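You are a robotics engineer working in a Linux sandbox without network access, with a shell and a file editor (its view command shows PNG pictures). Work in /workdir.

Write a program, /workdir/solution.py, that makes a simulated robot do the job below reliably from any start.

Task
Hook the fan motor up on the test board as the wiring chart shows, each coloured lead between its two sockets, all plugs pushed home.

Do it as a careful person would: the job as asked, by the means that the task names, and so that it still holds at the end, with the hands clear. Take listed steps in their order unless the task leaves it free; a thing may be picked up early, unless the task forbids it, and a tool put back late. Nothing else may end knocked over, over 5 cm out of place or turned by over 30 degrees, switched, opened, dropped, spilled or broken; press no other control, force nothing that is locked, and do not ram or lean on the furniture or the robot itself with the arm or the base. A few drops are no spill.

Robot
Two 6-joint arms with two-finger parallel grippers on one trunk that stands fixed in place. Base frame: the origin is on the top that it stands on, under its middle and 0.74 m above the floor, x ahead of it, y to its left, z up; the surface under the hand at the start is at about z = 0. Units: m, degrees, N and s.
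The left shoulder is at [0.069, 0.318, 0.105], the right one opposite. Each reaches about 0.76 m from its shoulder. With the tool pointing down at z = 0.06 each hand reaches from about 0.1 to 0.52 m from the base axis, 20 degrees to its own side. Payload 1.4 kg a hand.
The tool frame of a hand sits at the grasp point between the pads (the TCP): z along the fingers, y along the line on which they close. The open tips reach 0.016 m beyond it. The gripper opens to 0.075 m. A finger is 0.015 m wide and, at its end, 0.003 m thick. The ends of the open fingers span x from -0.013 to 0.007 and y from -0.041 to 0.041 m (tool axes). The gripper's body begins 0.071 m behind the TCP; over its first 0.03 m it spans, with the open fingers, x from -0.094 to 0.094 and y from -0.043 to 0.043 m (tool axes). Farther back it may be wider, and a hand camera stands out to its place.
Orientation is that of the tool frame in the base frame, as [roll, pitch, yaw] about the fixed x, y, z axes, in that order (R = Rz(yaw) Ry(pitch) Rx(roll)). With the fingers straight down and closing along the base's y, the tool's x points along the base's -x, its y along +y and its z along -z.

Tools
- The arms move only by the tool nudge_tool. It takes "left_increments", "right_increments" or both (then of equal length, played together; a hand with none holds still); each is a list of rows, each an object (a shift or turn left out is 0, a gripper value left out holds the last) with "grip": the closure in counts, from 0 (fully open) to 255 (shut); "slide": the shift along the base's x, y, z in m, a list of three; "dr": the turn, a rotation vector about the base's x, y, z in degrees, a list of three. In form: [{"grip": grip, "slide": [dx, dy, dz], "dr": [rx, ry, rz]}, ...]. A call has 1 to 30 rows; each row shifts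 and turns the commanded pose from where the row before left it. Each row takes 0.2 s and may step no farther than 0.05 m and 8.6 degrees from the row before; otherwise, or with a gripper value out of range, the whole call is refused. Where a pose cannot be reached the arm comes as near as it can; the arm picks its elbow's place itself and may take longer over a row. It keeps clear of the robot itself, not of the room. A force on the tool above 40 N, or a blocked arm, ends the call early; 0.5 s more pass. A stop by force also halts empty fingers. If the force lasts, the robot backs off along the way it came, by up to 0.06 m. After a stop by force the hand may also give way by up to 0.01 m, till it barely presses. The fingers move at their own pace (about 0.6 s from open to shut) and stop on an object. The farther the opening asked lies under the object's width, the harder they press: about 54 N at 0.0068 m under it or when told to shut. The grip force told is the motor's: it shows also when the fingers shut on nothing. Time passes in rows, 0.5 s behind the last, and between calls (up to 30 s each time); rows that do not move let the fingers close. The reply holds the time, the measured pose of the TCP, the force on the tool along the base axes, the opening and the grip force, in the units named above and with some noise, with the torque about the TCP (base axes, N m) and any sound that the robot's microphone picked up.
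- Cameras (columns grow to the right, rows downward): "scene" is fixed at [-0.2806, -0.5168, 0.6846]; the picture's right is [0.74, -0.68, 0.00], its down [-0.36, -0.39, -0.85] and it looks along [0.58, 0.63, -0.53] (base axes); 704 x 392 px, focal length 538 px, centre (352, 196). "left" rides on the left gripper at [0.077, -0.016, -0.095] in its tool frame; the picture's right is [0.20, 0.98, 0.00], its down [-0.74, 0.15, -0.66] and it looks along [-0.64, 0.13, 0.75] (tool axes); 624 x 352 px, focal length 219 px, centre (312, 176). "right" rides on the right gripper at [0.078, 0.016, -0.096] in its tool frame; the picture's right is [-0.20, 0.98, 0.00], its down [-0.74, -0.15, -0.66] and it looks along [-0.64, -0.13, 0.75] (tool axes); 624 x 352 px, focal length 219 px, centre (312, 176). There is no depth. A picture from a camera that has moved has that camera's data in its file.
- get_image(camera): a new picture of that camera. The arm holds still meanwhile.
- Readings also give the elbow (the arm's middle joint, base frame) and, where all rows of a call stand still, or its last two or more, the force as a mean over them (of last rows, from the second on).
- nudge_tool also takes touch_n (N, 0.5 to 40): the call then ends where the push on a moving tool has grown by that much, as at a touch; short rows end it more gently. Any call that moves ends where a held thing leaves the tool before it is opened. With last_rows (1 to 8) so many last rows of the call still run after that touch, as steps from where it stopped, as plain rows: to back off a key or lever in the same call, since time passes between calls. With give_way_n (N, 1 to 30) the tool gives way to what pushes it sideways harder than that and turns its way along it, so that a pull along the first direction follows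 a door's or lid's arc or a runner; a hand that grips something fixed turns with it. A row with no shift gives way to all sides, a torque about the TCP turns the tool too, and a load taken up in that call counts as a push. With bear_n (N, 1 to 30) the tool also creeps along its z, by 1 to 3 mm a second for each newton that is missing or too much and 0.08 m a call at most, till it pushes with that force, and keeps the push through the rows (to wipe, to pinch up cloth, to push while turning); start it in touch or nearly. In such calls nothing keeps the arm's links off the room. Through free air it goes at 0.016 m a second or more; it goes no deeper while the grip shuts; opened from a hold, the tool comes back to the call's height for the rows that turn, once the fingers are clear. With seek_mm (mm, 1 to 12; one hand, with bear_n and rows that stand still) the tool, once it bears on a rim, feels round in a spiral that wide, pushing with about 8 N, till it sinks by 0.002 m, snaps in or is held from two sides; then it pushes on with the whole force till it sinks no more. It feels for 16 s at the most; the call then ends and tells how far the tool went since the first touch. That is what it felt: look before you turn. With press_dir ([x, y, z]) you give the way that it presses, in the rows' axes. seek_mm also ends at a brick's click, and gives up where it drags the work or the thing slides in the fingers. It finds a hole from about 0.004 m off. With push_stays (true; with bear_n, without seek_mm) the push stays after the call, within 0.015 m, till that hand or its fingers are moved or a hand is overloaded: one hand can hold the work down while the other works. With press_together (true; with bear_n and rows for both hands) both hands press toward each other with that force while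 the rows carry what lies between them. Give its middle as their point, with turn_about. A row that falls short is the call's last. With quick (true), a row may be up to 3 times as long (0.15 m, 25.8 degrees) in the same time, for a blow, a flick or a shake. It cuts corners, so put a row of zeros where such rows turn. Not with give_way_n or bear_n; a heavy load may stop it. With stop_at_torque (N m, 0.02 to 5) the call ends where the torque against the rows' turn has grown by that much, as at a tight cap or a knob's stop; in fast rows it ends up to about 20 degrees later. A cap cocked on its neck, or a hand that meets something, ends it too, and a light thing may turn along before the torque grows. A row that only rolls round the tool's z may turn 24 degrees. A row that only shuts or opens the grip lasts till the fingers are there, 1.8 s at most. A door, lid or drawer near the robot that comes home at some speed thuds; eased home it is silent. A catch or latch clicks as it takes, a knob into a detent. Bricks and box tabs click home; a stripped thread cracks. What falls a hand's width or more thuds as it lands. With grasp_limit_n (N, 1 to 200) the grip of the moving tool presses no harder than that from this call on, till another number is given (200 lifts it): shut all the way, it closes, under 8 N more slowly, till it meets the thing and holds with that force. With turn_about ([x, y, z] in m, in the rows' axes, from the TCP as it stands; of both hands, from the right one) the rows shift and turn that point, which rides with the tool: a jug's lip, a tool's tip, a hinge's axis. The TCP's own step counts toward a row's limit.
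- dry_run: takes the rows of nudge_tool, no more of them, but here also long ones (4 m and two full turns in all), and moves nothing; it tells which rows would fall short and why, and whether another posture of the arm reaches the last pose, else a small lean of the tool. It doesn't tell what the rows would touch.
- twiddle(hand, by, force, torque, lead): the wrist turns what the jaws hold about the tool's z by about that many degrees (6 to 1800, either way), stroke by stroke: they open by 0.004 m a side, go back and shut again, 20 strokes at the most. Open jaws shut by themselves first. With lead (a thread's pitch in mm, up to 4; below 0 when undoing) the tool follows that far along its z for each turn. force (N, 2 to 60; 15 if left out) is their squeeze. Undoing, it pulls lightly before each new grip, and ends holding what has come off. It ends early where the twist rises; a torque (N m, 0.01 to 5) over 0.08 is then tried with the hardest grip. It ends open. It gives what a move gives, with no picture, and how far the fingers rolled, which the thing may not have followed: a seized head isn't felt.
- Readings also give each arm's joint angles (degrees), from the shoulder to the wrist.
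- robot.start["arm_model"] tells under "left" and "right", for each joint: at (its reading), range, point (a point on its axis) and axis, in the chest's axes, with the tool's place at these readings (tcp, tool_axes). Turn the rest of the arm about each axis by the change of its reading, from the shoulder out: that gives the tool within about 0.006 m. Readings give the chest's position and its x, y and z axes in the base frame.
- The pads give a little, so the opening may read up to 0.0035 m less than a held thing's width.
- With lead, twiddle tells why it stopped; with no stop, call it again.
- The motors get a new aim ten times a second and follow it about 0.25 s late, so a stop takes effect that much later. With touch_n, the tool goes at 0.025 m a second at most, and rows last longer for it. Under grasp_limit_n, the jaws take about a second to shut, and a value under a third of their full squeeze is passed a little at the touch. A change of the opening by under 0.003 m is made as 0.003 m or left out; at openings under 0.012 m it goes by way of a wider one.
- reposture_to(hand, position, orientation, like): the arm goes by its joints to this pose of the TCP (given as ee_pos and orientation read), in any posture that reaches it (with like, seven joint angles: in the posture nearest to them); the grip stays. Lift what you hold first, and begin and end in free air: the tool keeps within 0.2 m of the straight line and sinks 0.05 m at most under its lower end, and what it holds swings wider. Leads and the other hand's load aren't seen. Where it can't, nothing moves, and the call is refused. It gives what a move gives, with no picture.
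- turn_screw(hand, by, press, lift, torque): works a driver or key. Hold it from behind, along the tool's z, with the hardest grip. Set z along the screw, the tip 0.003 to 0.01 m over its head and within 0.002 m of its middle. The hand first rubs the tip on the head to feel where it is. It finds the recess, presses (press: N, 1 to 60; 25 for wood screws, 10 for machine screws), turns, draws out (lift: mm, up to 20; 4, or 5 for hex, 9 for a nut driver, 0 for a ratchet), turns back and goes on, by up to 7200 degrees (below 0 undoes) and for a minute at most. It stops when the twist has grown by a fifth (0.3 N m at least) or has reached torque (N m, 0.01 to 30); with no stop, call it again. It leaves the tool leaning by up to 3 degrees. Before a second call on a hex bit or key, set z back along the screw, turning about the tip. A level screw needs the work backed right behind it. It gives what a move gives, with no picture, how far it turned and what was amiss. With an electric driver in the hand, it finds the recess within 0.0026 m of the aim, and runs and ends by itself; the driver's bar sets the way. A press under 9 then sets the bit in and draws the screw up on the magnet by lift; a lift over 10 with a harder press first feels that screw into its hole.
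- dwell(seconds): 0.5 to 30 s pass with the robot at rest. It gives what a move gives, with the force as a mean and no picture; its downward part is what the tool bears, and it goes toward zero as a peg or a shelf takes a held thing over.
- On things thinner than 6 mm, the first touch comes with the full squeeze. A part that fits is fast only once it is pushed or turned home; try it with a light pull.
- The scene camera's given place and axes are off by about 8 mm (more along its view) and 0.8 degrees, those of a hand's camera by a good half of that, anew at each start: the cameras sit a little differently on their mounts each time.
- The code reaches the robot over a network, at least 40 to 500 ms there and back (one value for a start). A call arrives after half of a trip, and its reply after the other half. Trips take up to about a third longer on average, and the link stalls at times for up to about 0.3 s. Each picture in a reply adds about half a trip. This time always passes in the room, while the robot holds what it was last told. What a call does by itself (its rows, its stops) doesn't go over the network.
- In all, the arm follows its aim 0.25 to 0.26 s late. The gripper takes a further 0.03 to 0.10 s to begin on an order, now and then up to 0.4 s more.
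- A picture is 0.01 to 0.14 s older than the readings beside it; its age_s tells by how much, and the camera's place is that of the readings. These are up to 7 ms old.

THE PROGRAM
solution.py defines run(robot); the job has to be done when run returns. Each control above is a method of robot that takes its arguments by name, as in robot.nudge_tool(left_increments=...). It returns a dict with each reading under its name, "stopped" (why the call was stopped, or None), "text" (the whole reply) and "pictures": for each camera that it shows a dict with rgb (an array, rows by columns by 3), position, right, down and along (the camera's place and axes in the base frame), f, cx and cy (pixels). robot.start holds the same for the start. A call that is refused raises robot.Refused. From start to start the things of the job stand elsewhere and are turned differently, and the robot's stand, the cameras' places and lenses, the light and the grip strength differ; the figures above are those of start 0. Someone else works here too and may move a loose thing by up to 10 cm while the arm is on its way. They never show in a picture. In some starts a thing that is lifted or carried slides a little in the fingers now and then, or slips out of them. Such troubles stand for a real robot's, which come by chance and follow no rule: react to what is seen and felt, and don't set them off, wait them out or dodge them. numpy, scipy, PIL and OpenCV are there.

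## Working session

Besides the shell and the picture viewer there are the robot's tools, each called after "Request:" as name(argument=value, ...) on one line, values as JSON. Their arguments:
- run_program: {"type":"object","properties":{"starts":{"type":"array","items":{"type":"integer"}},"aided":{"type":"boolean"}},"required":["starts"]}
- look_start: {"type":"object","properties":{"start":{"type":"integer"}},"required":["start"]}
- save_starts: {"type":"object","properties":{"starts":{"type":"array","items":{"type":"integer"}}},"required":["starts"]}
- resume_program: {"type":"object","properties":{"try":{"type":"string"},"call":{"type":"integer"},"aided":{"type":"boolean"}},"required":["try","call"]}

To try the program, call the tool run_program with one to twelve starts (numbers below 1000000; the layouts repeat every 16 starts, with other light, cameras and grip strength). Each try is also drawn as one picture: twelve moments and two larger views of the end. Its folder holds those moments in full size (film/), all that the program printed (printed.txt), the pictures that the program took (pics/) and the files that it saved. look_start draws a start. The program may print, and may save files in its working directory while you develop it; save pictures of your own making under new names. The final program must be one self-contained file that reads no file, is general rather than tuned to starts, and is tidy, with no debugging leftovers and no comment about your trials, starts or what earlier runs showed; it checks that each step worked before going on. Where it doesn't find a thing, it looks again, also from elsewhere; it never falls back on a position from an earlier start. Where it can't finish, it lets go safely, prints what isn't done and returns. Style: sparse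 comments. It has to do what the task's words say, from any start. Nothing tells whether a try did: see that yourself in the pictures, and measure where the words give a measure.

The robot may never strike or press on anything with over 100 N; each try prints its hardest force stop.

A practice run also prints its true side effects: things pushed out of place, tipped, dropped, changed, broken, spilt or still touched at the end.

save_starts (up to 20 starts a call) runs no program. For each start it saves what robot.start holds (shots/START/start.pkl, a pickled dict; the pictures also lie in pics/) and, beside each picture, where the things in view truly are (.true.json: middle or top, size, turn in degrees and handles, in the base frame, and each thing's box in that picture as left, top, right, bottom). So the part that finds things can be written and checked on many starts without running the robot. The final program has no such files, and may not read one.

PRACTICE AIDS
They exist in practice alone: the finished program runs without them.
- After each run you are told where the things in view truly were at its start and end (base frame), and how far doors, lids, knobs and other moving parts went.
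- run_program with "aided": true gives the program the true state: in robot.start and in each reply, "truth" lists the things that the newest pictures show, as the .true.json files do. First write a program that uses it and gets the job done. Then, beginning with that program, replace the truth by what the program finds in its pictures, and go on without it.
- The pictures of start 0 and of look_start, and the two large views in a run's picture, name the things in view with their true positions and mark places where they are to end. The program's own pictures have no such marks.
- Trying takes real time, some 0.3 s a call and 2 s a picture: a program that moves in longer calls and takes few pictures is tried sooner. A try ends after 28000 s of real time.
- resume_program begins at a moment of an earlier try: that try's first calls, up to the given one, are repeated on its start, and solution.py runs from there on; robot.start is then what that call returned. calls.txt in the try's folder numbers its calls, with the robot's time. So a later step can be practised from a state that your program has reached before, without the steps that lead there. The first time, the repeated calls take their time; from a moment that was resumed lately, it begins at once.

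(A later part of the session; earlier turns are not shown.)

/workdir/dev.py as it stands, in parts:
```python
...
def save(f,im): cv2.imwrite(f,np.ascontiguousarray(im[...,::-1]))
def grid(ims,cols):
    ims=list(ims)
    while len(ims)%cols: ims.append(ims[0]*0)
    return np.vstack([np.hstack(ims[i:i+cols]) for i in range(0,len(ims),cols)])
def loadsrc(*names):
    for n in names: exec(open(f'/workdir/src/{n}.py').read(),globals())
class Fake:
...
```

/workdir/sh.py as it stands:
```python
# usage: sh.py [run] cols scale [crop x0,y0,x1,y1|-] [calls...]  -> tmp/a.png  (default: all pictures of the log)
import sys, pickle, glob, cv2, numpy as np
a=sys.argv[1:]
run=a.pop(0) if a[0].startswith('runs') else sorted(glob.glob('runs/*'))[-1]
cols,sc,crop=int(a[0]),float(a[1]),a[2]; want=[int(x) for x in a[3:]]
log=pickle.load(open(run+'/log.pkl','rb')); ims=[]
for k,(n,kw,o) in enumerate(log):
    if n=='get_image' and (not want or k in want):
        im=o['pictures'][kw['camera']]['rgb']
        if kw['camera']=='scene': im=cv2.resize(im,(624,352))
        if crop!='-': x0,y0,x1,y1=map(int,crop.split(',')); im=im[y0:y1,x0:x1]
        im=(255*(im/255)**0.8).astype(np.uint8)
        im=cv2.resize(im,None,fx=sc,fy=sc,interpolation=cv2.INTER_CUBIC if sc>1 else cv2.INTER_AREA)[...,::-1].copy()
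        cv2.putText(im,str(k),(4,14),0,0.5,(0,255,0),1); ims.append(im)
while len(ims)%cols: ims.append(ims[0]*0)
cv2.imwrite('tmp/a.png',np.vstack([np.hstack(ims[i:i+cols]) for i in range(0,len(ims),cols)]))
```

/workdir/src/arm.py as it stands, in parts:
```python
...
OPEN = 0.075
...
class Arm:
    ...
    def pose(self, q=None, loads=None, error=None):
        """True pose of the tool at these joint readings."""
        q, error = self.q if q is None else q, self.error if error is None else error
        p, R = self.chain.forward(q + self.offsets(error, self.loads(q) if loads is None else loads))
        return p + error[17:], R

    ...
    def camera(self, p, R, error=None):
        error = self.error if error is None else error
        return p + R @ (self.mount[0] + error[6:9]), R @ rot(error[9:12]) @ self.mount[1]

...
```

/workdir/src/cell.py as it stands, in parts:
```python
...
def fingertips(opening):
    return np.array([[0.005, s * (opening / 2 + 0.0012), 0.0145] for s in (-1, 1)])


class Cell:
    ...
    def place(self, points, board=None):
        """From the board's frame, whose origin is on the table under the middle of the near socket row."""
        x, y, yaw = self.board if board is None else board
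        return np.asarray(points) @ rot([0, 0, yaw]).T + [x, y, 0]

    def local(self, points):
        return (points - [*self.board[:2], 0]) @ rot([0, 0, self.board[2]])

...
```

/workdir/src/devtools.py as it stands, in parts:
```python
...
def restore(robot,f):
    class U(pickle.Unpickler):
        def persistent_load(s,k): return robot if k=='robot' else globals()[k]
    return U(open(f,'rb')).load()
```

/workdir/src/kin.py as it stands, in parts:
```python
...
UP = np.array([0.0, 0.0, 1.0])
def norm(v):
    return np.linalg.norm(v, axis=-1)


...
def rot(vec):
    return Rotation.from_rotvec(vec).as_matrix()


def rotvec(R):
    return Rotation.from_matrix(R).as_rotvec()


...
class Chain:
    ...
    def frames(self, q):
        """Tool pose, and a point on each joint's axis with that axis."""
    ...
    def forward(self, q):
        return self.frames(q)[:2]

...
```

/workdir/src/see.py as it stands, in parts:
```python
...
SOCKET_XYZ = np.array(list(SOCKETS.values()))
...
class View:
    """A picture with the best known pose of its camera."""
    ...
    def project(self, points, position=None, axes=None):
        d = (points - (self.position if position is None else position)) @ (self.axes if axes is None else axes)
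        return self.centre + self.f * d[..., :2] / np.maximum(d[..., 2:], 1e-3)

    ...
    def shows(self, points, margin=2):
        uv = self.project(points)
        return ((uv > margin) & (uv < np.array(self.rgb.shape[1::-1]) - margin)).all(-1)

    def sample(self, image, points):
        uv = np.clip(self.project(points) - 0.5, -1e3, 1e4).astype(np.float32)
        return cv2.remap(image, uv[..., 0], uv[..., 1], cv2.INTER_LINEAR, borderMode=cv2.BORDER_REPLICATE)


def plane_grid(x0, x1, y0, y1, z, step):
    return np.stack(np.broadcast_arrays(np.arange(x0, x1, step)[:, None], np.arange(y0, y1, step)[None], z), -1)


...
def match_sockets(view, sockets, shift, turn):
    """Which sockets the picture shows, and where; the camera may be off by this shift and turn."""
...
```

View /workdir/tmp/a.png

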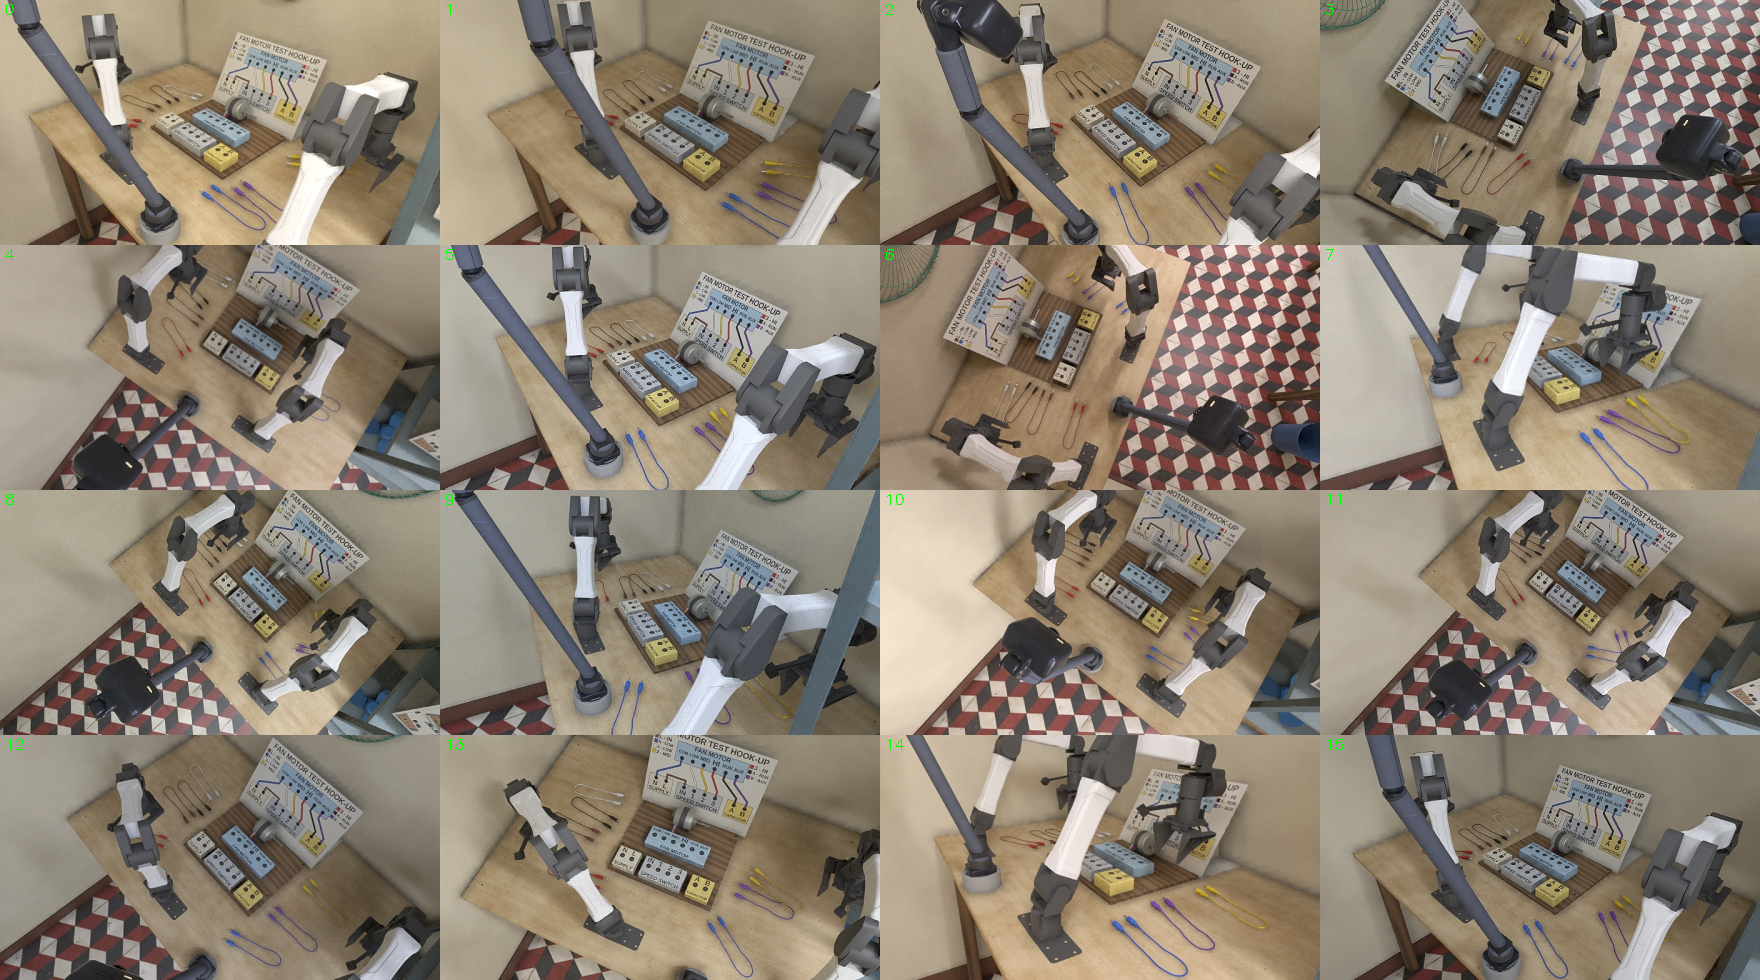

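```bash
cd /workdir
cat > tmp/c1.py <<'E'
exec(open('/workdir/dev.py').read()); loadsrc('see','arm','cell','devtools')
for s in (7,3,5):
    log=pickle.load(open(f'/workdir/runs/020_start{s}/log.pkl','rb')); rb=Fake(log)
    cell=restore(rb,f'/workdir/runs/020_start{s}/c1.pkl')
    for arm in cell.arms:
        out=[]
        for q,l,idx,uv in arm.sightings:
            cam=arm.camera(*arm.pose(q,l)); r=arm.lens.project(cell.place(SOCKET_XYZ)[idx],*cam)-uv
            out.append(f"{len(idx)}:({r[:,0].mean():.1f},{r[:,1].mean():.1f})s{r.std(0).max():.1f}")
        print(s,arm.side,' '.join(out), np.round(arm.lens.project(fingertips(OPEN),*arm.camera(np.zeros(3),np.eye(3)))-arm.tip_pixels,1).ravel())
        if s==7 and arm.side=='left':
            for q,l,idx,uv in arm.sightings: print(np.round(np.degrees(q)),np.round(l,2))
print(np.degrees(arm.chain.lo),np.degrees(arm.chain.hi),arm.chain.links,arm.chain.shoulder,arm.chain.wrist)
E
python3 tmp/c1.py; python3 sh.py runs/020_start7 3 0.8 - 36 37 39 41 43 45 47
```

```text
7 left 9:(0.2,0.5)s0.8 12:(-0.1,0.5)s0.9 6:(0.6,0.9)s1.1 11:(-0.3,-0.4)s0.4 12:(-0.2,-0.3)s0.8 10:(0.1,-0.3)s0.8 11:(0.0,-0.2)s0.5 10:(11.6,-2.1)s4.3 [-0.1  3.6 -3.   3.2]
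[ 56.   1.  96.  55. 106.  30.] [ 0.63 -0.14  1.   -0.89  1.  ]
[13. 11. 86. 77. 75.  1.] [ 0.11  0.18  0.81  0.94 -1.  ]
[ 45.  42.  44.  68.  64. -11.] [0.54 0.26 1.   0.99 1.  ]
[ 66.  12.  87.  70. 108. -73.] [ 0.25 -0.23  0.99 -0.98  1.  ]
[  35.   -8.  103.   74.   73. -109.] [ 0.26  0.15  0.99  0.91 -1.  ]
[ 10.  -5. 127.  63.  46.  62.] [-0.13  0.49 -0.85  1.   -1.  ]
[36. 20. 84. 79. 61. 88.] [-0.07  0.36 -0.61  1.    1.  ]
[ 54.  51.  23.  82. 109.  87.] [ 0.54 -0.16  1.   -0.93  1.  ]
7 right 14:(0.1,-0.0)s0.5 10:(0.1,0.0)s0.4 8:(-0.2,-0.1)s0.7 9:(0.1,0.0)s0.4 10:(-0.2,0.2)s0.3 10:(0.5,-0.4)s0.1 10:(-0.3,0.3)s0.2 12:(-0.1,-0.2)s0.5 [ 0.6  0.5 -2.2  2.1]
3 left 13:(-0.0,-0.2)s0.4 10:(0.1,-0.1)s0.3 12:(0.5,-0.1)s0.2 11:(-0.3,0.2)s0.3 12:(0.2,-0.3)s0.3 9:(0.1,0.4)s0.2 11:(-0.3,0.2)s0.3 9:(-0.2,-0.0)s0.5 [ 0.6  0.5 -2.6 -0.1]
3 right 11:(-0.0,0.1)s0.4 11:(-0.1,-0.1)s0.3 7:(0.3,0.2)s0.2 10:(-0.1,-0.3)s0.4 7:(-0.3,0.2)s0.2 8:(0.3,-0.1)s0.4 10:(0.0,-0.1)s0.4 11:(-0.2,0.0)s0.2 [ 0.8  0.2 -0.5  0.8]
5 left 9:(-0.1,-0.2)s0.2 10:(-0.0,0.2)s0.2 8:(0.3,-0.2)s0.2 9:(0.2,0.1)s0.2 8:(-0.0,-0.2)s0.5 11:(-0.2,-0.2)s0.5 11:(0.0,0.6)s0.2 9:(0.2,-0.4)s0.3 [ 0.4  1.7 -1.8  0.2]
5 right 9:(-0.0,0.5)s0.4 8:(0.3,-0.6)s1.0 12:(0.1,-0.0)s0.4 9:(0.4,-0.1)s0.7 14:(-0.1,0.3)s0.5 10:(-0.1,-0.6)s0.6 12:(-0.1,0.0)s0.4 9:(-0.5,-0.1)s0.5 [ 1.6  0.  -1.   1.6]
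[-148.  -88.    2.  -88.    2. -118.] [173. 118. 175.  88. 178. 118.] [0.264  0.2523 0.074 ] (np.float64(0.020000999975001255), np.float64(0.1051)) [-0.044   0.     -0.1664]
```

View /workdir/tmp/a.png

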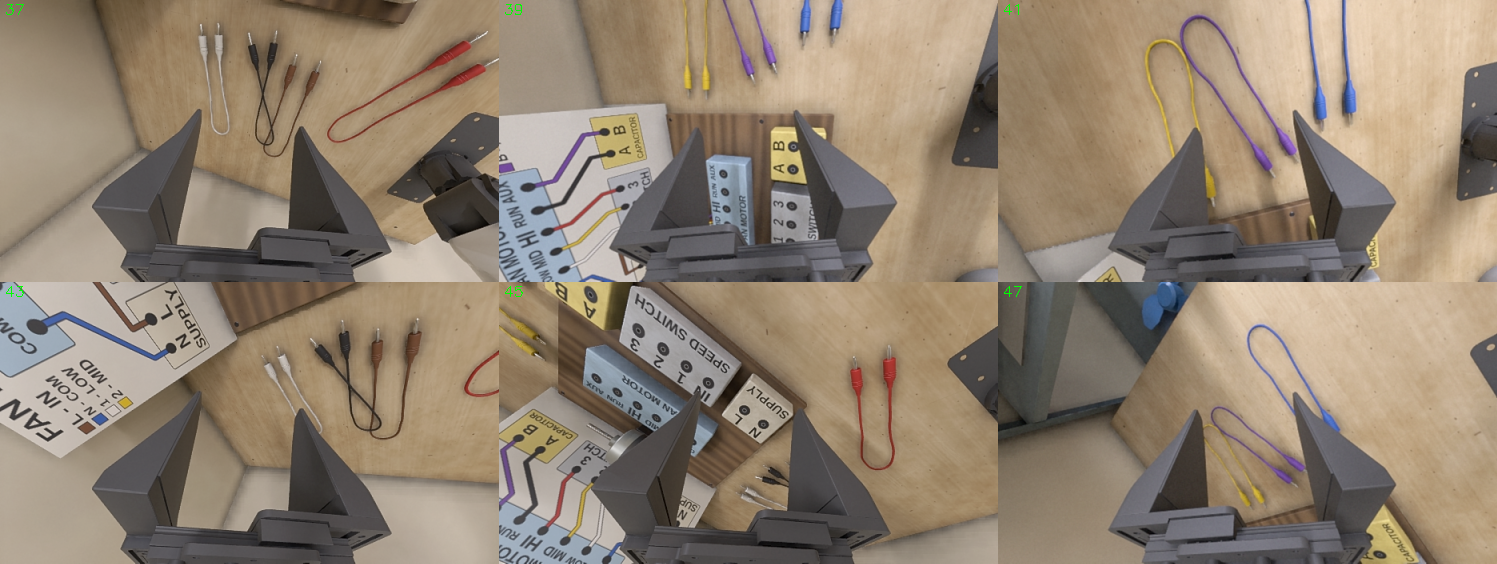

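```bash
cd /workdir && cat > tmp/c2.py <<'E'
exec(open('/workdir/dev.py').read()); loadsrc('see','arm','cell','devtools')
s=7
log=pickle.load(open(f'/workdir/runs/020_start{s}/log.pkl','rb')); rb=Fake(log)
cell=restore(rb,f'/workdir/runs/020_start{s}/c1.pkl'); arm=cell.arms[0]
calls=[k for k,l in enumerate(log) if l[0]=='get_image' and l[1]['camera']=='left'][:8]
ims=[]
for k,(q,l,idx,uv) in list(zip(calls,arm.sightings))[-2:]:
    pic=log[k][2]['pictures']['left']; im=cv2.resize(pic['rgb'],None,fx=1.3,fy=1.3)
    P=arm.lens.project(cell.place(SOCKET_XYZ),*arm.camera(*arm.pose(q,l)))
    for u in P: cv2.circle(im,tuple((u*1.3).astype(int)),3,(255,0,0),1)
    for u in uv: cv2.circle(im,tuple((u*1.3).astype(int)),2,(0,255,0),-1)
    ims.append(im); print(k,pic.get('age_s'),log[k-1][2]['text'][:700])
    p,R=arm.pose(q,l); print(p, cell.local(p))
save('tmp/a.png',grid(ims,2))
E
python3 tmp/c2.py
```

```text
15 0.027 time_s: 29.3
left_ee_pos: [0.2743, -0.0012, 0.1545]
left_orientation: [177.5, -29.4, -126.0]
left_ft_force: [-3.8, 2.7, -1.6]
left_moment: [-0.12, -0.05, -0.03]
left_opening: 0.075
left_grip_force: 0.0
left_joint angles: [35.6, 19.8, 0.0, 84.4, 78.9, 60.7, 88.2]
left_elbow: [0.1489, 0.2359, 0.353]
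right_ee_pos: [0.3982, -0.2946, 0.1205]
right_orientation: [179.5, -1.3, -180.0]
right_ft_force: [0.2, -0.1, 0.1]
right_moment: [0.0, 0.02, 0.01]
right_opening: 0.075
right_grip_force: 0.1
right_joint angles: [0.6, 26.0, 0.0, 73.8, 81.5, 89.5, 0.6]
right_elbow: [0.196, -0.2989, 0.342]
left joints allow a turn about the tool's z of: [220.0, -20.0]
chest position: [0.0, -0.0001, 0.105]
chest axes: [[
[0.2687 0.0064 0.1482] [-0.0172  0.0801  0.1482]
18 0.028 time_s: 37.5
left_ee_pos: [0.3893, -0.129, 0.1652]
left_orientation: [-156.7, 18.4, -138.8]
left_ft_force: [-2.2, 3.9, -1.2]
left_moment: [-0.1, -0.01, -0.02]
left_opening: 0.075
left_grip_force: 0.1
left_joint angles: [53.8, 51.5, 0.0, 23.2, 82.4, 108.9, 87.3]
left_elbow: [0.1941, 0.1169, 0.2701]
right_ee_pos: [0.0196, -0.5344, 0.1999]
right_orientation: [-179.6, 28.6, 80.4]
right_ft_force: [0.2, -1.7, 2.1]
right_moment: [0.03, -0.05, 0.0]
right_opening: 0.075
right_grip_force: 0.0
right_joint angles: [-99.5, -21.6, 0.0, 106.5, 66.5, 90.5, 0.1]
right_elbow: [0.0729, -0.224, 0.3499]
left joints allow a turn about the tool's z of: [0.0, -30.0]
chest position: [0.0, -0.0001, 0.105]
chest axes:
[ 0.3842 -0.1162  0.1489] [ 0.0971 -0.0436  0.1489]
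```

View /workdir/tmp/a.png

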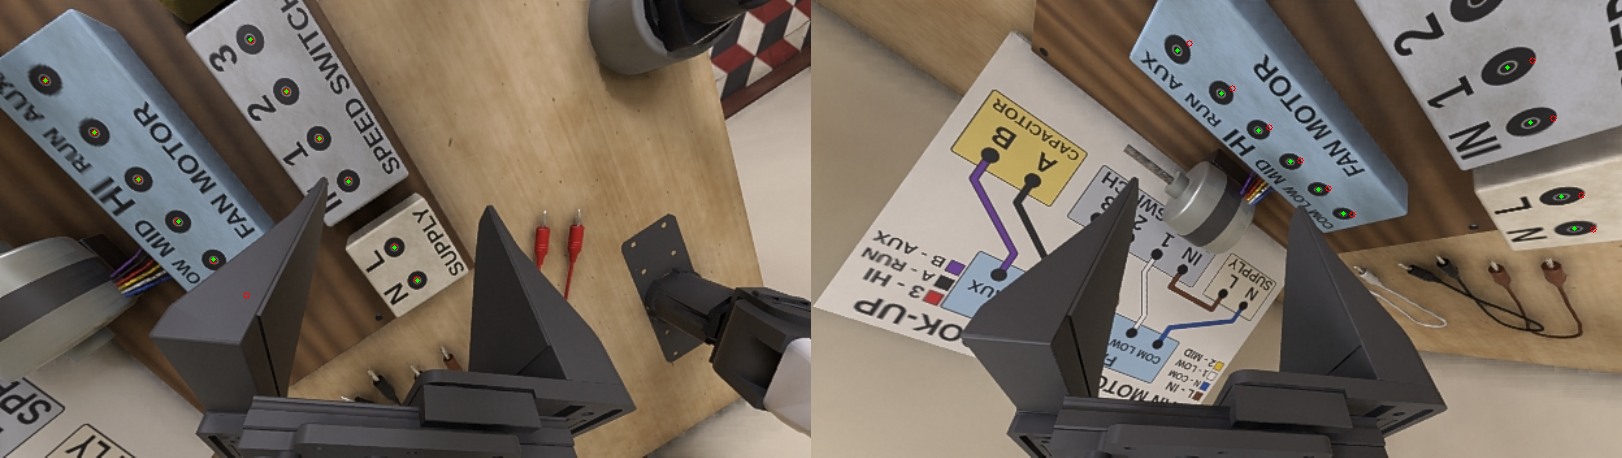

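```bash
cd /workdir && cat > tmp/c3.py <<'E'
exec(open('/workdir/dev.py').read()); loadsrc('see','arm','cell','devtools')
D=[]
for s in (0,3,5,7,8,9):
    log=pickle.load(open(f'/workdir/runs/020_start{s}/log.pkl','rb')); rb=Fake(log)
    cell=restore(rb,f'/workdir/runs/020_start{s}/c1.pkl')
    for arm in cell.arms: D.append((s,arm,cell))
def grav(ch,q):
    p,R,P,A=ch.frames(q)
    masses=[(p+R@[-0.04,0,-0.1],10.),(P[:,3],4.),(P[:,2],8.)]
    T=np.zeros(q.shape)
    for j in range(1,5):
        for k,(c,w) in enumerate(masses):
            if (k==1 and j>2) or (k==2 and j>1): continue
            T[:,j]+=(np.cross(c-P[:,j],-w*UP)*A[:,j]).sum(-1)
    return T
def fit(arm,cell,terms):
    q,l,idx,uv=zip(*arm.sightings); q=np.array(q); l=np.array(l); T=grav(arm.chain,q)
    cols=[]
    for t in terms:
        kind,j=t[:-1],int(t[-1])-1
        f={'c':T[:,j]-(T[:,j].mean() if j<3 else 0),'b':np.tanh(T[:,j]/0.1),'g':q[:,j]-q[:,j].mean(),'p':l[:,4],'s':np.sin(q[:,j]),'k':np.cos(q[:,j]),'ss':np.sin(2*q[:,j]),'kk':np.cos(2*q[:,j])}[kind]
        m=np.zeros(q.shape); m[:,j]=f; cols.append(m)
    sig=np.r_[[0.015]*3,[0.045]*3,[0.006]*3,[0.008]*3,[0.02]*3,0.004,[0.01]*len(terms)]
    def res(x,raw=False):
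        dq=x[:6]+sum((a*c for a,c in zip(x[16:],cols)),0)
        p,R=arm.chain.forward(q+dq); e=np.zeros(20); e[6:12]=x[6:12]
        C=arm.camera(p+[0,0,x[15]],R,e); S=cell.place(SOCKET_XYZ,cell.board+x[12:15])
        r=np.concatenate([(arm.lens.project(S[i],c,a)-u).ravel() for i,u,c,a in zip(idx,uv,*C)])
        return r if raw else np.r_[r/0.4,x/sig]
    o=least_squares(res,np.zeros(len(sig)),x_scale=sig,method='lm')
    return np.sqrt((res(o.x,True)**2).mean()),o.x
base=['c4','c5','b4','b5','p1']
for name,terms in [('none',[]),('base',base),('+c2',base+['c2']),('+c3',base+['c3']),('+b3',base+['b3'])]+[('+g%d'%j,base+['g%d'%j]) for j in range(1,7)]+[('+c23',base+['c2','c3']),('+gall',base+['g%d'%j for j in range(1,7)])]:
    r=[fit(a,c,terms) for s,a,c in D]
    print(name.ljust(6),np.round([x[0] for x in r],2),np.round([x[1][-1]*1000 for x in r],0))
E
time python3 tmp/c3.py
```

```text
none   [0.42 0.87 0.66 0.42 0.69 1.08 2.16 0.66 0.48 0.9  0.51 0.68] [  2.  -0.  -4. -10.  -1.  -2. -19.  -4.  -2.  -1.  -1.   4.]
base   [0.21 0.34 0.34 0.31 0.35 0.45 1.2  0.38 0.29 0.37 0.38 0.19] [-2. -3. -3. -3. -2. -2. -6. -3. -4. -3. -3. -2.]
+c2    [0.21 0.3  0.34 0.29 0.31 0.43 1.13 0.38 0.23 0.27 0.34 0.19] [1. 1. 0. 2. 2. 1. 4. 1. 1. 2. 2. 0.]
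+c3    [0.21 0.34 0.27 0.31 0.28 0.43 1.08 0.38 0.29 0.36 0.34 0.17] [ -1.   1.   6.  -2.  -9.  10. -19.   1.  -0.  -3.  -8.   4.]
+b3    [0.21 0.34 0.34 0.31 0.35 0.45 1.2  0.38 0.29 0.37 0.38 0.19] [  4.  -3.  -0.  -2.   2.  -1. -11.   6.  -1.   1.   7.  -0.]
+g1    [0.21 0.32 0.34 0.3  0.33 0.45 1.13 0.38 0.28 0.36 0.36 0.19] [ -1.  -4.   2.  -5.  -3.   1. -21.  -2.  -1.  -4.  -3.   2.]
+g2    [0.21 0.32 0.34 0.29 0.3  0.44 1.12 0.38 0.24 0.28 0.33 0.19] [ 3.  5. -1.  7. 11.  3. 21.  3.  6. 10. 11.  0.]
+g3    [0.21 0.33 0.32 0.29 0.35 0.44 1.19 0.38 0.21 0.34 0.38 0.19] [-1. -3. -4. -4. -1. -3. -6. -1. -4. -5.  0. -2.]
+g4    [0.21 0.33 0.34 0.31 0.35 0.45 1.09 0.38 0.25 0.29 0.37 0.19] [ -9.  -6.   4.   3.  -5.  -0.  41. -13. -17. -23. -15.   4.]
+g5    [0.21 0.34 0.34 0.3  0.33 0.43 1.15 0.38 0.29 0.35 0.36 0.19] [  8.   2.  -1.  10.  12.  31. -37.   8.   3. -20. -14.  -1.]
+g6    [0.21 0.34 0.33 0.31 0.33 0.43 1.2  0.38 0.28 0.37 0.36 0.19] [-0. -0. -1.  1. -2.  2. -1. -0. -1. -0. -1. -1.]
+c23   [0.21 0.29 0.26 0.28 0.28 0.39 0.99 0.38 0.23 0.27 0.33 0.17] [  0.   3.   7.   2.  -7.  11. -19.   2.   3.   0.  -4.   4.]
+gall  [0.2  0.27 0.25 0.27 0.24 0.39 0.85 0.37 0.18 0.2  0.28 0.17] [-0. -1. -1.  0. -3.  2.  6.  0. -0. -0. -2. -1.]
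real	0m4.163s
user	0m4.189s
sys	0m0.132s
```

```bash
cd /workdir && cat > tmp/c4.py <<'E'
exec(open('/workdir/tmp/c3.py').read().split("base=[")[0])
s,arm,cell=D[6]
S=list(arm.sightings); arm.sightings=S[:-1]
r,x=fit(arm,cell,['c4','c5','b4','b5','p1']); print(r,np.round(x*1000,1))
e=np.zeros(20); e[:12]=x[:12]; e[12:17]=x[16:]; e[19]=x[15]; B=cell.board+x[12:15]
for q,l,idx,uv in S:
    def res(d): return np.r_[(arm.lens.project(cell.place(SOCKET_XYZ,B)[idx],*arm.camera(*arm.pose(q+d,l,e),e))-uv).ravel()/0.3,d/0.03]
    o=least_squares(res,np.zeros(6)); p0,R0=arm.pose(q,l,e); p1,R1=arm.pose(q+o.x,l,e)
    print(np.round(np.degrees(q)),np.round(np.degrees(o.x),2),np.round((p1-p0)*1000,1),np.round(np.degrees(rotvec(R1@R0.T)),2),0.3*o.fun[:-6].std())
E
python3 tmp/c4.py
```

```text
0.4594342871075601 [  -6.7   26.4  -11.1   53.1   14.4 -123.1    1.3   -3.7    5.3    3.8   -9.2    4.7    0.6    2.8  -12.7    2.6   33.6   16.1  -10.1    0.9   -3.1]
[ 56.   1.  96.  55. 106.  30.] [ 0.83 -0.48  0.95 -0.73  1.23  0.49] [-1.8 -0.5 -1.1] [ 0.19 -1.    0.09] 0.04973586528251354
[13. 11. 86. 77. 75.  1.] [ 0.66 -0.51 -0.04  0.11  0.69  0.93] [-1.7 -1.8  2.4] [ 0.58 -0.35  0.28] 0.030672436261425177
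[ 45.  42.  44.  68.  64. -11.] [ 0.43 -0.04 -0.1   0.07  0.89  0.17] [-1.1 -0.8 -0. ] [ 0.55 -0.54  0.04] 0.05776147490158026
[ 66.  12.  87.  70. 108. -73.] [ 0.98  0.21  0.46 -0.27  1.33  0.98] [-2.5 -1.4 -1.2] [ 0.57 -1.07  0.1 ] 0.04310573354939148
[  35.   -8.  103.   74.   73. -109.] [ 1.26 -0.54  0.55 -0.74  0.98  1.47] [-2.1 -2.1 -0.1] [ 0.47 -0.73  0.26] 0.031168372259440455
[ 10.  -5. 127.  63.  46.  62.] [ 0.27 -0.42  0.58 -1.07  0.22  0.24] [-0.2 -0.6 -2.1] [ 0.12 -0.78 -0.13] 0.04466583869114954
[36. 20. 84. 79. 61. 88.] [ 0.45 -0.55  0.56 -0.64  0.62  0.6 ] [-1.4 -0.6 -0.7] [ 0.35 -0.68  0.01] 0.10965470512219302
[ 54.  51.  23.  82. 109.  87.] [ 1.22 -4.83  9.49 -3.85  0.38  1.25] [-12.4  -0.1  -1.9] [0.31 0.24 0.02] 0.2613684242517564
```

```bash
cd /workdir && cat > tmp/c5.py <<'E'
exec(open('/workdir/tmp/c3.py').read().split("base=[")[0])
def pnp(arm,cell,q,l,idx,uv):
    c,a=arm.camera(*arm.pose(q,l)); S=cell.place(SOCKET_XYZ)[idx]
    o=least_squares(lambda d:(arm.lens.project(S,c+d[:3],rot(d[3:])@a)-uv).ravel(),np.zeros(6),method='lm',x_scale=0.01)
    return o.x,o.fun.std()
for s,arm,cell in D:
    P=[pnp(arm,cell,*v) for v in arm.sightings]; X=np.array([p[0] for p in P])
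    print(s,arm.side,'rms',np.round([p[1] for p in P],2),'rot mean',np.round(np.degrees(np.median(X[:,3:],0)),2),'sd',np.round(np.degrees(X[:,3:].std(0)),2),'pos',np.round(np.median(X[:,:3],0)*1e3,1),np.round(X[:,:3].std(0)*1e3,1))
s,arm,cell=D[6]
log=arm.robot.log; V=pickle.load(open('/workdir/runs/020_start7/views.pkl','rb'))
for k,d in V.items():
    if d['side']=='left':
        v=View(log[k][2]['pictures']['left']); v.position,v.axes=arm.camera(*arm.pose(d['q'],d['loads']))
        idx,uv=match_sockets(v,cell.place(SOCKET_XYZ),0.006,0.03)
        if len(idx)>3: x,r=pnp(arm,cell,d['q'],d['loads'],idx,uv); print(k,len(idx),np.round(x[:3]*1e3,1),np.round(np.degrees(x[3:]),2),round(r,2))
E
python3 tmp/c5.py; ls runs/020_start7 runs/020_start7/film; cat runs/020_start7/printed.txt
```

```text
0 left rms [0.04 0.04 0.03 0.05 0.03 0.03 0.04 0.04] rot mean [-0.01 -0.21  0.04] sd [0.23 0.16 0.08] pos [-0.7  0.  -1.2] [0.7 0.7 0.9]
0 right rms [0.04 0.04 0.04 0.03 0.04 0.03 0.03 0.04] rot mean [-0.13 -0.53 -0.07] sd [0.16 0.11 0.06] pos [-1.7  0.7 -0.1] [0.6 0.3 1.1]
3 left rms [0.03 0.03 0.03 0.03 0.03 0.03 0.13 0.02] rot mean [ 0.2  -0.31  0.11] sd [0.24 0.13 0.06] pos [-1.3 -0.9 -0.8] [0.7 0.9 0.9]
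3 right rms [0.05 0.12 0.04 0.04 0.03 0.03 0.05 0.06] rot mean [-0.33 -0.26 -0.08] sd [0.18 0.08 0.07] pos [-0.8  1.  -0.4] [0.5 0.6 1.2]
5 left rms [0.02 0.03 0.06 0.04 0.03 0.03 0.05 0.04] rot mean [ 0.17 -0.4   0.12] sd [0.19 0.1  0.13] pos [-1.5 -0.9 -1.1] [0.7 0.5 0.8]
5 right rms [0.03 0.02 0.04 0.04 0.04 0.03 0.03 0.03] rot mean [-0.16 -0.71 -0.09] sd [0.18 0.17 0.11] pos [-2.2  0.7 -0.5] [0.5 0.5 1.9]
7 left rms [0.05 0.03 0.05 0.04 0.02 0.04 0.11 0.04] rot mean [ 0.76 -1.32  0.17] sd [0.22 0.29 0.18] pos [-5.8 -2.8 -1. ] [2.  1.5 2.1]
7 right rms [0.04 0.03 0.16 0.04 0.21 0.02 0.03 0.03] rot mean [-0.35 -0.53 -0.06] sd [0.18 0.15 0.09] pos [-1.6  0.9 -0.6] [0.7 0.6 1.7]
8 left rms [0.02 0.03 0.03 0.09 0.02 0.03 0.03 0.03] rot mean [ 0.19 -0.4   0.12] sd [0.16 0.07 0.1 ] pos [-1.3 -0.7 -1.1] [0.3 0.7 0.6]
8 right rms [0.04 0.03 0.03 0.04 0.03 0.04 0.04 0.04] rot mean [-0.16 -0.42 -0.06] sd [0.16 0.17 0.08] pos [-1.6  0.6 -0.6] [0.7 0.7 1.1]
9 left rms [0.05 0.05 0.03 0.04 0.04 0.04 0.04 0.04] rot mean [ 0.32 -0.27  0.07] sd [0.35 0.1  0.2 ] pos [-0.8 -1.  -1.4] [1.2 1.3 1.4]
9 right rms [0.04 0.03 0.02 0.03 0.02 0.03 0.03 0.03] rot mean [ 0.01 -0.16 -0.05] sd [0.15 0.15 0.1 ] pos [-0.7 -0.  -0.3] [0.7 0.7 0.5]
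2 12 [-2.9 -3.5 -2.4] [ 1.02 -1.28  0.13] 0.05
4 12 [-5.3 -3.2  0.8] [ 0.55 -1.2   0.37] 0.03
6 6 [-3.  -2.4  0.6] [ 0.85 -1.31  0.16] 0.05
8 11 [-6.3 -3.7  0.2] [ 1.   -1.5   0.17] 0.04
10 12 [-7.2 -1.7  3.2] [ 0.74 -1.67  0.39] 0.02
13 10 [-6.1 -3.6 -2.4] [ 0.47 -1.36  0.39] 0.04
15 11 [-5.1 -2.2 -2.5] [ 0.45 -1.3   0.09] 0.11
18 10 [-9.3  1.1 -3.3] [ 0.79 -0.61 -0.16] 0.04
45 10 [-4.1 -3.5 -4.6] [ 0.53 -1.37  0.05] 0.03
runs/020_start7:
c1.pkl
c2.pkl
calls.txt
film
film.png
log.pkl
pics
printed.txt
say.txt
solution.py
views.pkl

runs/020_start7/film:
00_0s.png
01_6s.png
02_14s.png
03_29s.png
04_38s.png
05_48s.png
06_56s.png
07_63s.png
08_69s.png
09_81s.png
10_88s.png
11_88s.png
```

```bash
cd /workdir && cat > tmp/c6.py <<'E'
exec(open('/workdir/tmp/c3.py').read().split("def fit(")[0])
import copy
def fit(arm,cell,terms,drop=None,noise=0.1):
    q,l,idx,uv=zip(*[v for i,v in enumerate(arm.sightings) if i!=drop]); q=np.array(q); l=np.array(l); T=grav(arm.chain,q)
    ch=copy.deepcopy(arm.chain); P0=ch.point.copy(); tcp0=ch.tcp.copy()
    sig=np.r_[[0.015]*3,[0.045]*3,[0.006]*3,[0.008]*3,[0.02]*3,0.004,[0.02]*len(terms)]
    def res(x,raw=False):
        t=dict(zip(terms,x[16:])); g=lambda k:t.get(k,0.)
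        dq=x[:6]+0*q
        for j in range(6):
            n=str(j+1)
            dq[:,j]+=g('c'+n)*(T[:,j]-(T[:,j].mean() if j<3 else 0))+g('b'+n)*np.tanh(T[:,j]/0.1)+g('g'+n)*(q[:,j]-q[:,j].mean())+g('p'+n)*l[:,4]
        links=np.diff(P0,axis=0,append=[tcp0]); links=links*(1+np.array([g('L%d'%i) for i in range(1,7)]))[:,None]
        pts=P0[0]+np.r_[np.zeros((1,3)),np.cumsum(links,0)]; ch.point,ch.tcp=pts[:6],pts[6]
        p,R=ch.forward(q+dq); e=np.zeros(20); e[6:12]=x[6:12]
        M=rot([g('rx'),g('ry'),0]); p=(p-ch.base)@M.T+ch.base; R=M@R
        C=arm.camera(p+[0,0,x[15]+g('z')],R,e); S=cell.place(SOCKET_XYZ*[1+g('s'),1+g('s'),1],cell.board+x[12:15])
        r=np.concatenate([(arm.lens.project(S[i],c,a)-u).ravel() for i,u,c,a in zip(idx,uv,*C)])
        return r if raw else np.r_[r/noise,x/sig]
    o=least_squares(res,np.zeros(len(sig)),x_scale=sig,method='lm')
    return np.sqrt((res(o.x,True)**2).mean()),o.x
base=['c4','c5','b4','b5','p1']
if __name__=='__main__':
  for extra in [[],['s'],['z'],['rx','ry'],['L2'],['L3'],['L4'],['L2','L3'],['s','rx','ry'],['s','z','c2','c3'],['rx','ry','c2','c3']]:
    r=[fit(a,c,base+extra) for s,a,c in D]
    print(' '.join(extra).ljust(12),np.round([x[0] for x in r],2))
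    for k in range(len(extra)): print('      ',extra[k].ljust(4),np.round([x[1][21+k]*1000 for x in r],0))
E
time python3 tmp/c6.py
```

```text
             [0.21 0.34 0.34 0.31 0.35 0.44 1.2  0.38 0.29 0.37 0.38 0.19]
s            [0.21 0.32 0.32 0.29 0.34 0.44 1.2  0.38 0.22 0.33 0.37 0.19]
       s    [2. 6. 9. 5. 3. 1. 5. 1. 5. 6. 2. 3.]
z            [0.21 0.34 0.34 0.31 0.35 0.44 1.2  0.38 0.29 0.37 0.38 0.19]
       z    [  3.  -2.   3.  -5.   5.   1. -10.   6.  -1.   3.   6.   7.]
rx ry        [0.13 0.17 0.3  0.16 0.16 0.31 0.79 0.16 0.22 0.24 0.27 0.16]
       rx   [ -2.  -8.  23.  -5.   2. -13. -24.  -5.  -0.  -3.   2.  -6.]
       ry   [-12. -15.   6.  -8. -20. -13. -72. -14. -15. -14. -17.  -4.]
L2           [0.21 0.33 0.32 0.3  0.33 0.43 1.2  0.38 0.22 0.36 0.36 0.18]
       L2   [ 5. -4. -9. -5.  6.  7. -1. -0. -5. -3.  4. -5.]
L3           [0.21 0.34 0.34 0.3  0.29 0.44 1.19 0.38 0.28 0.35 0.31 0.19]
       L3   [ -4.  -4.  -2.  -7. -13.  -4. -10.  -5.  -3. -10. -17.  -0.]
L4           [0.21 0.27 0.34 0.3  0.35 0.41 1.2  0.38 0.25 0.29 0.36 0.19]
       L4   [-19. -78.  -8. -47. -22. -55.  40. -31. -45. -83. -54. -12.]
L2 L3        [0.2  0.32 0.31 0.29 0.29 0.43 1.19 0.38 0.22 0.32 0.3  0.18]
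       L2   [  5.  -6. -13.  -4.   3.   7.  -7.  -0.  -5.  -5.   3.  -5.]
       L3   [ -3.  -8.  -9.  -6. -12.  -3. -16.  -5.  -3. -13. -17.  -1.]
s rx ry      [0.13 0.17 0.26 0.11 0.15 0.31 0.77 0.16 0.15 0.22 0.23 0.15]
       s    [ 1.  3. 14.  5.  3. -1. -8.  1.  4.  3.  6.  4.]
       rx   [ -2. -10.  14.  -4.   1. -12. -25.  -5.  -6.  -3.   1.  -8.]
       ry   [-12. -13.  -4.  -9. -21. -14. -75. -13. -17. -14. -20.  -4.]
s z c2 c3    [0.2  0.27 0.26 0.28 0.27 0.39 0.98 0.38 0.21 0.25 0.3  0.17]
       s    [-3.  7.  4.  1. -2.  2.  3.  1.  3.  3. -8.  1.]
       z    [  2.  -5.   3.  -4.   2.  -1. -18.   6.  -1.   0.   6.   5.]
       c2   [1. 2. 1. 1. 1. 1. 5. 1. 1. 2. 3. 0.]
       c3   [ -1.   4.   7.   1.  -7.  11. -20.   1.   3.   1.  -5.   4.]
rx ry c2 c3  [0.12 0.16 0.21 0.12 0.11 0.24 0.44 0.14 0.15 0.19 0.16 0.11]
       rx   [ -4.  -7.   3.  -5.   0.  -4.  -0.  -4.  -7.  -2.  -1. -14.]
       ry   [-12. -14.  -8.  -9. -19. -18. -58. -15. -19. -12. -20.  -2.]
       c2   [1. 1. 1. 1. 1. 1. 1. 1. 1. 1. 2. 0.]
       c3   [  3.   2.   8.   1.  -3.  12. -26.  -0.   4.  -3.  -1.   5.]
real	0m5.998s
user	0m6.079s
sys	0m0.092s
```

```bash
cd /workdir && python3 - <<'E'
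import json,glob
seen={}
for f in sorted(glob.glob('shots/*/pics/*.true.json'))[:48]:
    d=json.load(open(f))
    for t in (d if isinstance(d,list) else d.get('things',d)):
        n=t.get('name'); seen.setdefault(n,(f,t))
for n,(f,t) in seen.items():
    if 'plug' not in n and 'lead' not in n: print(f,t)
E
```

```text
(no output)
```

```bash
cd /workdir && ls shots/3 shots/3/pics; python3 - <<'E'
import json,glob
for f in sorted(glob.glob('shots/3/**/*.true.json',recursive=True))[:3]:
    print(f,open(f).read()[:900])
E
```

```text
shots/3:
pics
start.pkl

shots/3/pics:
000_left.json
000_left.png
000_left.true.json
000_right.json
000_right.png
000_right.true.json
000_scene.json
000_scene.png
000_scene.true.json
shots/3/pics/000_left.true.json {"time_s": 0.0, "things": [{"name": "brown patch lead", "centre": [0.347, 0.178, 0.003], "corners": [[0.325, 0.092, 0.007], [0.363, 0.091, 0.007], [0.365, 0.251, 0.002], [0.335, 0.249, 0.002]], "top_z": 0.007, "box": [73, 0, 284, 51]}, {"name": "brown banana plug", "centre": [0.324, 0.065, 0.007], "size": [0.013, 0.013, 0.055], "yaw": -7.0, "tilt": 90, "foot_top_z": [0.0, 0.013]}, {"name": "brown banana plug", "centre": [0.362, 0.064, 0.007], "size": [0.013, 0.013, 0.055], "yaw": -174.0, "tilt": 90, "foot_top_z": [0.0, 0.013]}, {"name": "blue patch lead", "centre": [0.189, -0.56, 0.003], "corners": [[0.169, -0.629, 0.002], [0.195, -0.632, 0.002], [0.217, -0.476, 0.007], [0.179, -0.472, 0.007]], "top_z": 0.007}, {"name": "blue banana plug", "centre": [0.182, -0.445, 0.007], "size": [0.013, 0.013, 0.055], "yaw": -179.0, "tilt": 90, "foot_top_z": [0.0, 0.013]}, {"name": "blue banana plug", 
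shots/3/pics/000_right.true.json {"time_s": 0.0, "things": [{"name": "brown patch lead", "centre": [0.347, 0.178, 0.003], "corners": [[0.325, 0.092, 0.007], [0.363, 0.091, 0.007], [0.365, 0.251, 0.002], [0.335, 0.249, 0.002]], "top_z": 0.007}, {"name": "brown banana plug", "centre": [0.324, 0.065, 0.007], "size": [0.013, 0.013, 0.055], "yaw": -7.0, "tilt": 90, "foot_top_z": [0.0, 0.013]}, {"name": "brown banana plug", "centre": [0.362, 0.064, 0.007], "size": [0.013, 0.013, 0.055], "yaw": -174.0, "tilt": 90, "foot_top_z": [0.0, 0.013]}, {"name": "blue patch lead", "centre": [0.189, -0.56, 0.003], "corners": [[0.169, -0.629, 0.002], [0.195, -0.632, 0.002], [0.217, -0.476, 0.007], [0.179, -0.472, 0.007]], "top_z": 0.007, "box": [127, 29, 316, 98]}, {"name": "blue banana plug", "centre": [0.182, -0.445, 0.007], "size": [0.013, 0.013, 0.055], "yaw": -179.0, "tilt": 90, "foot_top_z": [0.0, 0.013], "box": [314, 18, 386, 40]}, 
shots/3/pics/000_scene.true.json {"time_s": 0.0, "things": [{"name": "brown patch lead", "centre": [0.347, 0.178, 0.003], "corners": [[0.325, 0.092, 0.007], [0.363, 0.091, 0.007], [0.365, 0.251, 0.002], [0.335, 0.249, 0.002]], "top_z": 0.007, "box": [226, 247, 272, 311]}, {"name": "brown banana plug", "centre": [0.324, 0.065, 0.007], "size": [0.013, 0.013, 0.055], "yaw": -7.0, "tilt": 90, "foot_top_z": [0.0, 0.013], "box": [270, 235, 282, 254]}, {"name": "brown banana plug", "centre": [0.362, 0.064, 0.007], "size": [0.013, 0.013, 0.055], "yaw": -174.0, "tilt": 90, "foot_top_z": [0.0, 0.013], "box": [257, 228, 270, 248]}, {"name": "blue patch lead", "centre": [0.189, -0.56, 0.003], "corners": [[0.169, -0.629, 0.002], [0.195, -0.632, 0.002], [0.217, -0.476, 0.007], [0.179, -0.472, 0.007]], "top_z": 0.007, "box": [399, 56, 420, 96]}, {"name": "blue banana plug",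 "centre": [0.182, -0.445, 0.007], "size": [0.013, 0.013, 0.05
```

```bash
cd /workdir && python3 - <<'E'
import json,glob,collections
c=collections.Counter()
for f in sorted(glob.glob('shots/*/pics/000_scene.true.json')):
    d=json.load(open(f))
    for t in d['things']:
        c[t['name']]+=1
        if 'plug' not in t['name'] and 'lead' not in t['name'] and c[t['name']]==1: print(t)
print(c)
E
```

```text
Counter({'white banana plug': 32, 'yellow banana plug': 32, 'red banana plug': 32, 'brown banana plug': 31, 'blue banana plug': 30, 'brown patch lead': 16, 'blue patch lead': 16, 'white patch lead': 16, 'yellow patch lead': 16, 'red patch lead': 16, 'black patch lead': 16, 'black banana plug': 3})
```

```bash
cd /workdir && cat > tmp/c7.py <<'E'
exec(open('/workdir/tmp/c3.py').read().split("def grav")[0])
def pnp(arm,cell,q,l,idx,uv):
    c,a=arm.camera(*arm.pose(q,l)); S=SOCKET_XYZ[idx]; c=cell.local(c); a=rot([0,0,-cell.board[2]])@a
    o=least_squares(lambda d:(arm.lens.project(S,c+d[:3],rot(d[3:])@a)-uv).ravel(),np.zeros(6),method='lm',x_scale=0.01)
    return c+o.x[:3],rot(o.x[3:])@a
allp=[]
for s in (0,3,5,8,9):
    V=[]
    for s_,arm,cell in D:
        if s_!=s: continue
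        log=arm.robot.log; calls=[k for k,l in enumerate(log) if l[0]=='get_image' and l[1]['camera']==arm.side][:8]
        for k,v in zip(calls,arm.sightings): V.append(View(log[k][2]['pictures'][arm.side],*pnp(arm,cell,*v)))
    # patches: height by plane sweep
    for x in np.arange(-0.16,0.25,0.02):
      for y in np.arange(-0.32,0.33,0.02):
        z0=0.0 if (x<-0.075 or abs(y)>0.22) else None
        if z0 is None: continue
        c=np.array([x,y,z0]); vs=[v for v in V if v.shows(c,25) and norm(c-v.position)<0.3 and (v.position[2]/norm(c-v.position))>0.6 and (v.project(c)[1]<130)]
        if len(vs)<2: continue
        zs=np.arange(-0.008,0.0081,0.0005); sc=[]
        for z in zs:
            g=plane_grid(x-0.015,x+0.015,y-0.015,y+0.015,z,0.0007); P=[]
            for v in vs:
                a=v.sample(v.log[...,1],g); a=cv2.GaussianBlur(a,(0,0),1)-cv2.GaussianBlur(a,(0,0),4); a=a[4:-4,4:-4].ravel(); P.append((a-a.mean())/(a.std()+1e-6))
            C=np.array(P)@np.array(P).T/len(P[0]); sc.append((C.sum()-len(vs))/(len(vs)*(len(vs)-1)))
        sc=np.array(sc); i=sc.argmax()
        if sc[i]>0.55 and sc[i]-np.median(sc)>0.3 and 0<i<len(zs)-1: allp.append((s,x,y,zs[i]))
A=np.array(allp); print(len(A))
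for s in (0,3,5,8,9,None):
    B=A if s is None else A[A[:,0]==s]
    if len(B)<6: continue
    o=least_squares(lambda t:t[0]+t[1]*B[:,1]+t[2]*B[:,2]-B[:,3],np.zeros(3),loss='cauchy',f_scale=0.0007)
    print(s,len(B),np.round(o.x*1000,1),np.median(abs(o.fun))*1000,B[:,1].min(),B[:,1].max())
E
time python3 tmp/c7.py
```

```text
114
0 18 [0.4 0.1 2.4] 0.12069332402105175 -0.14 -0.08000000000000004
3 26 [0.1 0.8 0.4] 0.1032001878838303 -0.16 0.0399999999999999
5 14 [0. 0. 0.] 6.938893903907228e-15 -0.10000000000000003 -8.326672684688674e-17
8 25 [-0.1 -4.2  1.9] 0.5964720193797387 -0.16 0.019999999999999907
9 31 [-0.1  1.3 -0.6] 0.040954132513698636 -0.10000000000000003 0.019999999999999907
None 114 [0.1 0.3 0.6] 0.13980802358469668 -0.16 0.0399999999999999
real	0m3.740s
user	0m3.720s
sys	0m0.188s
```

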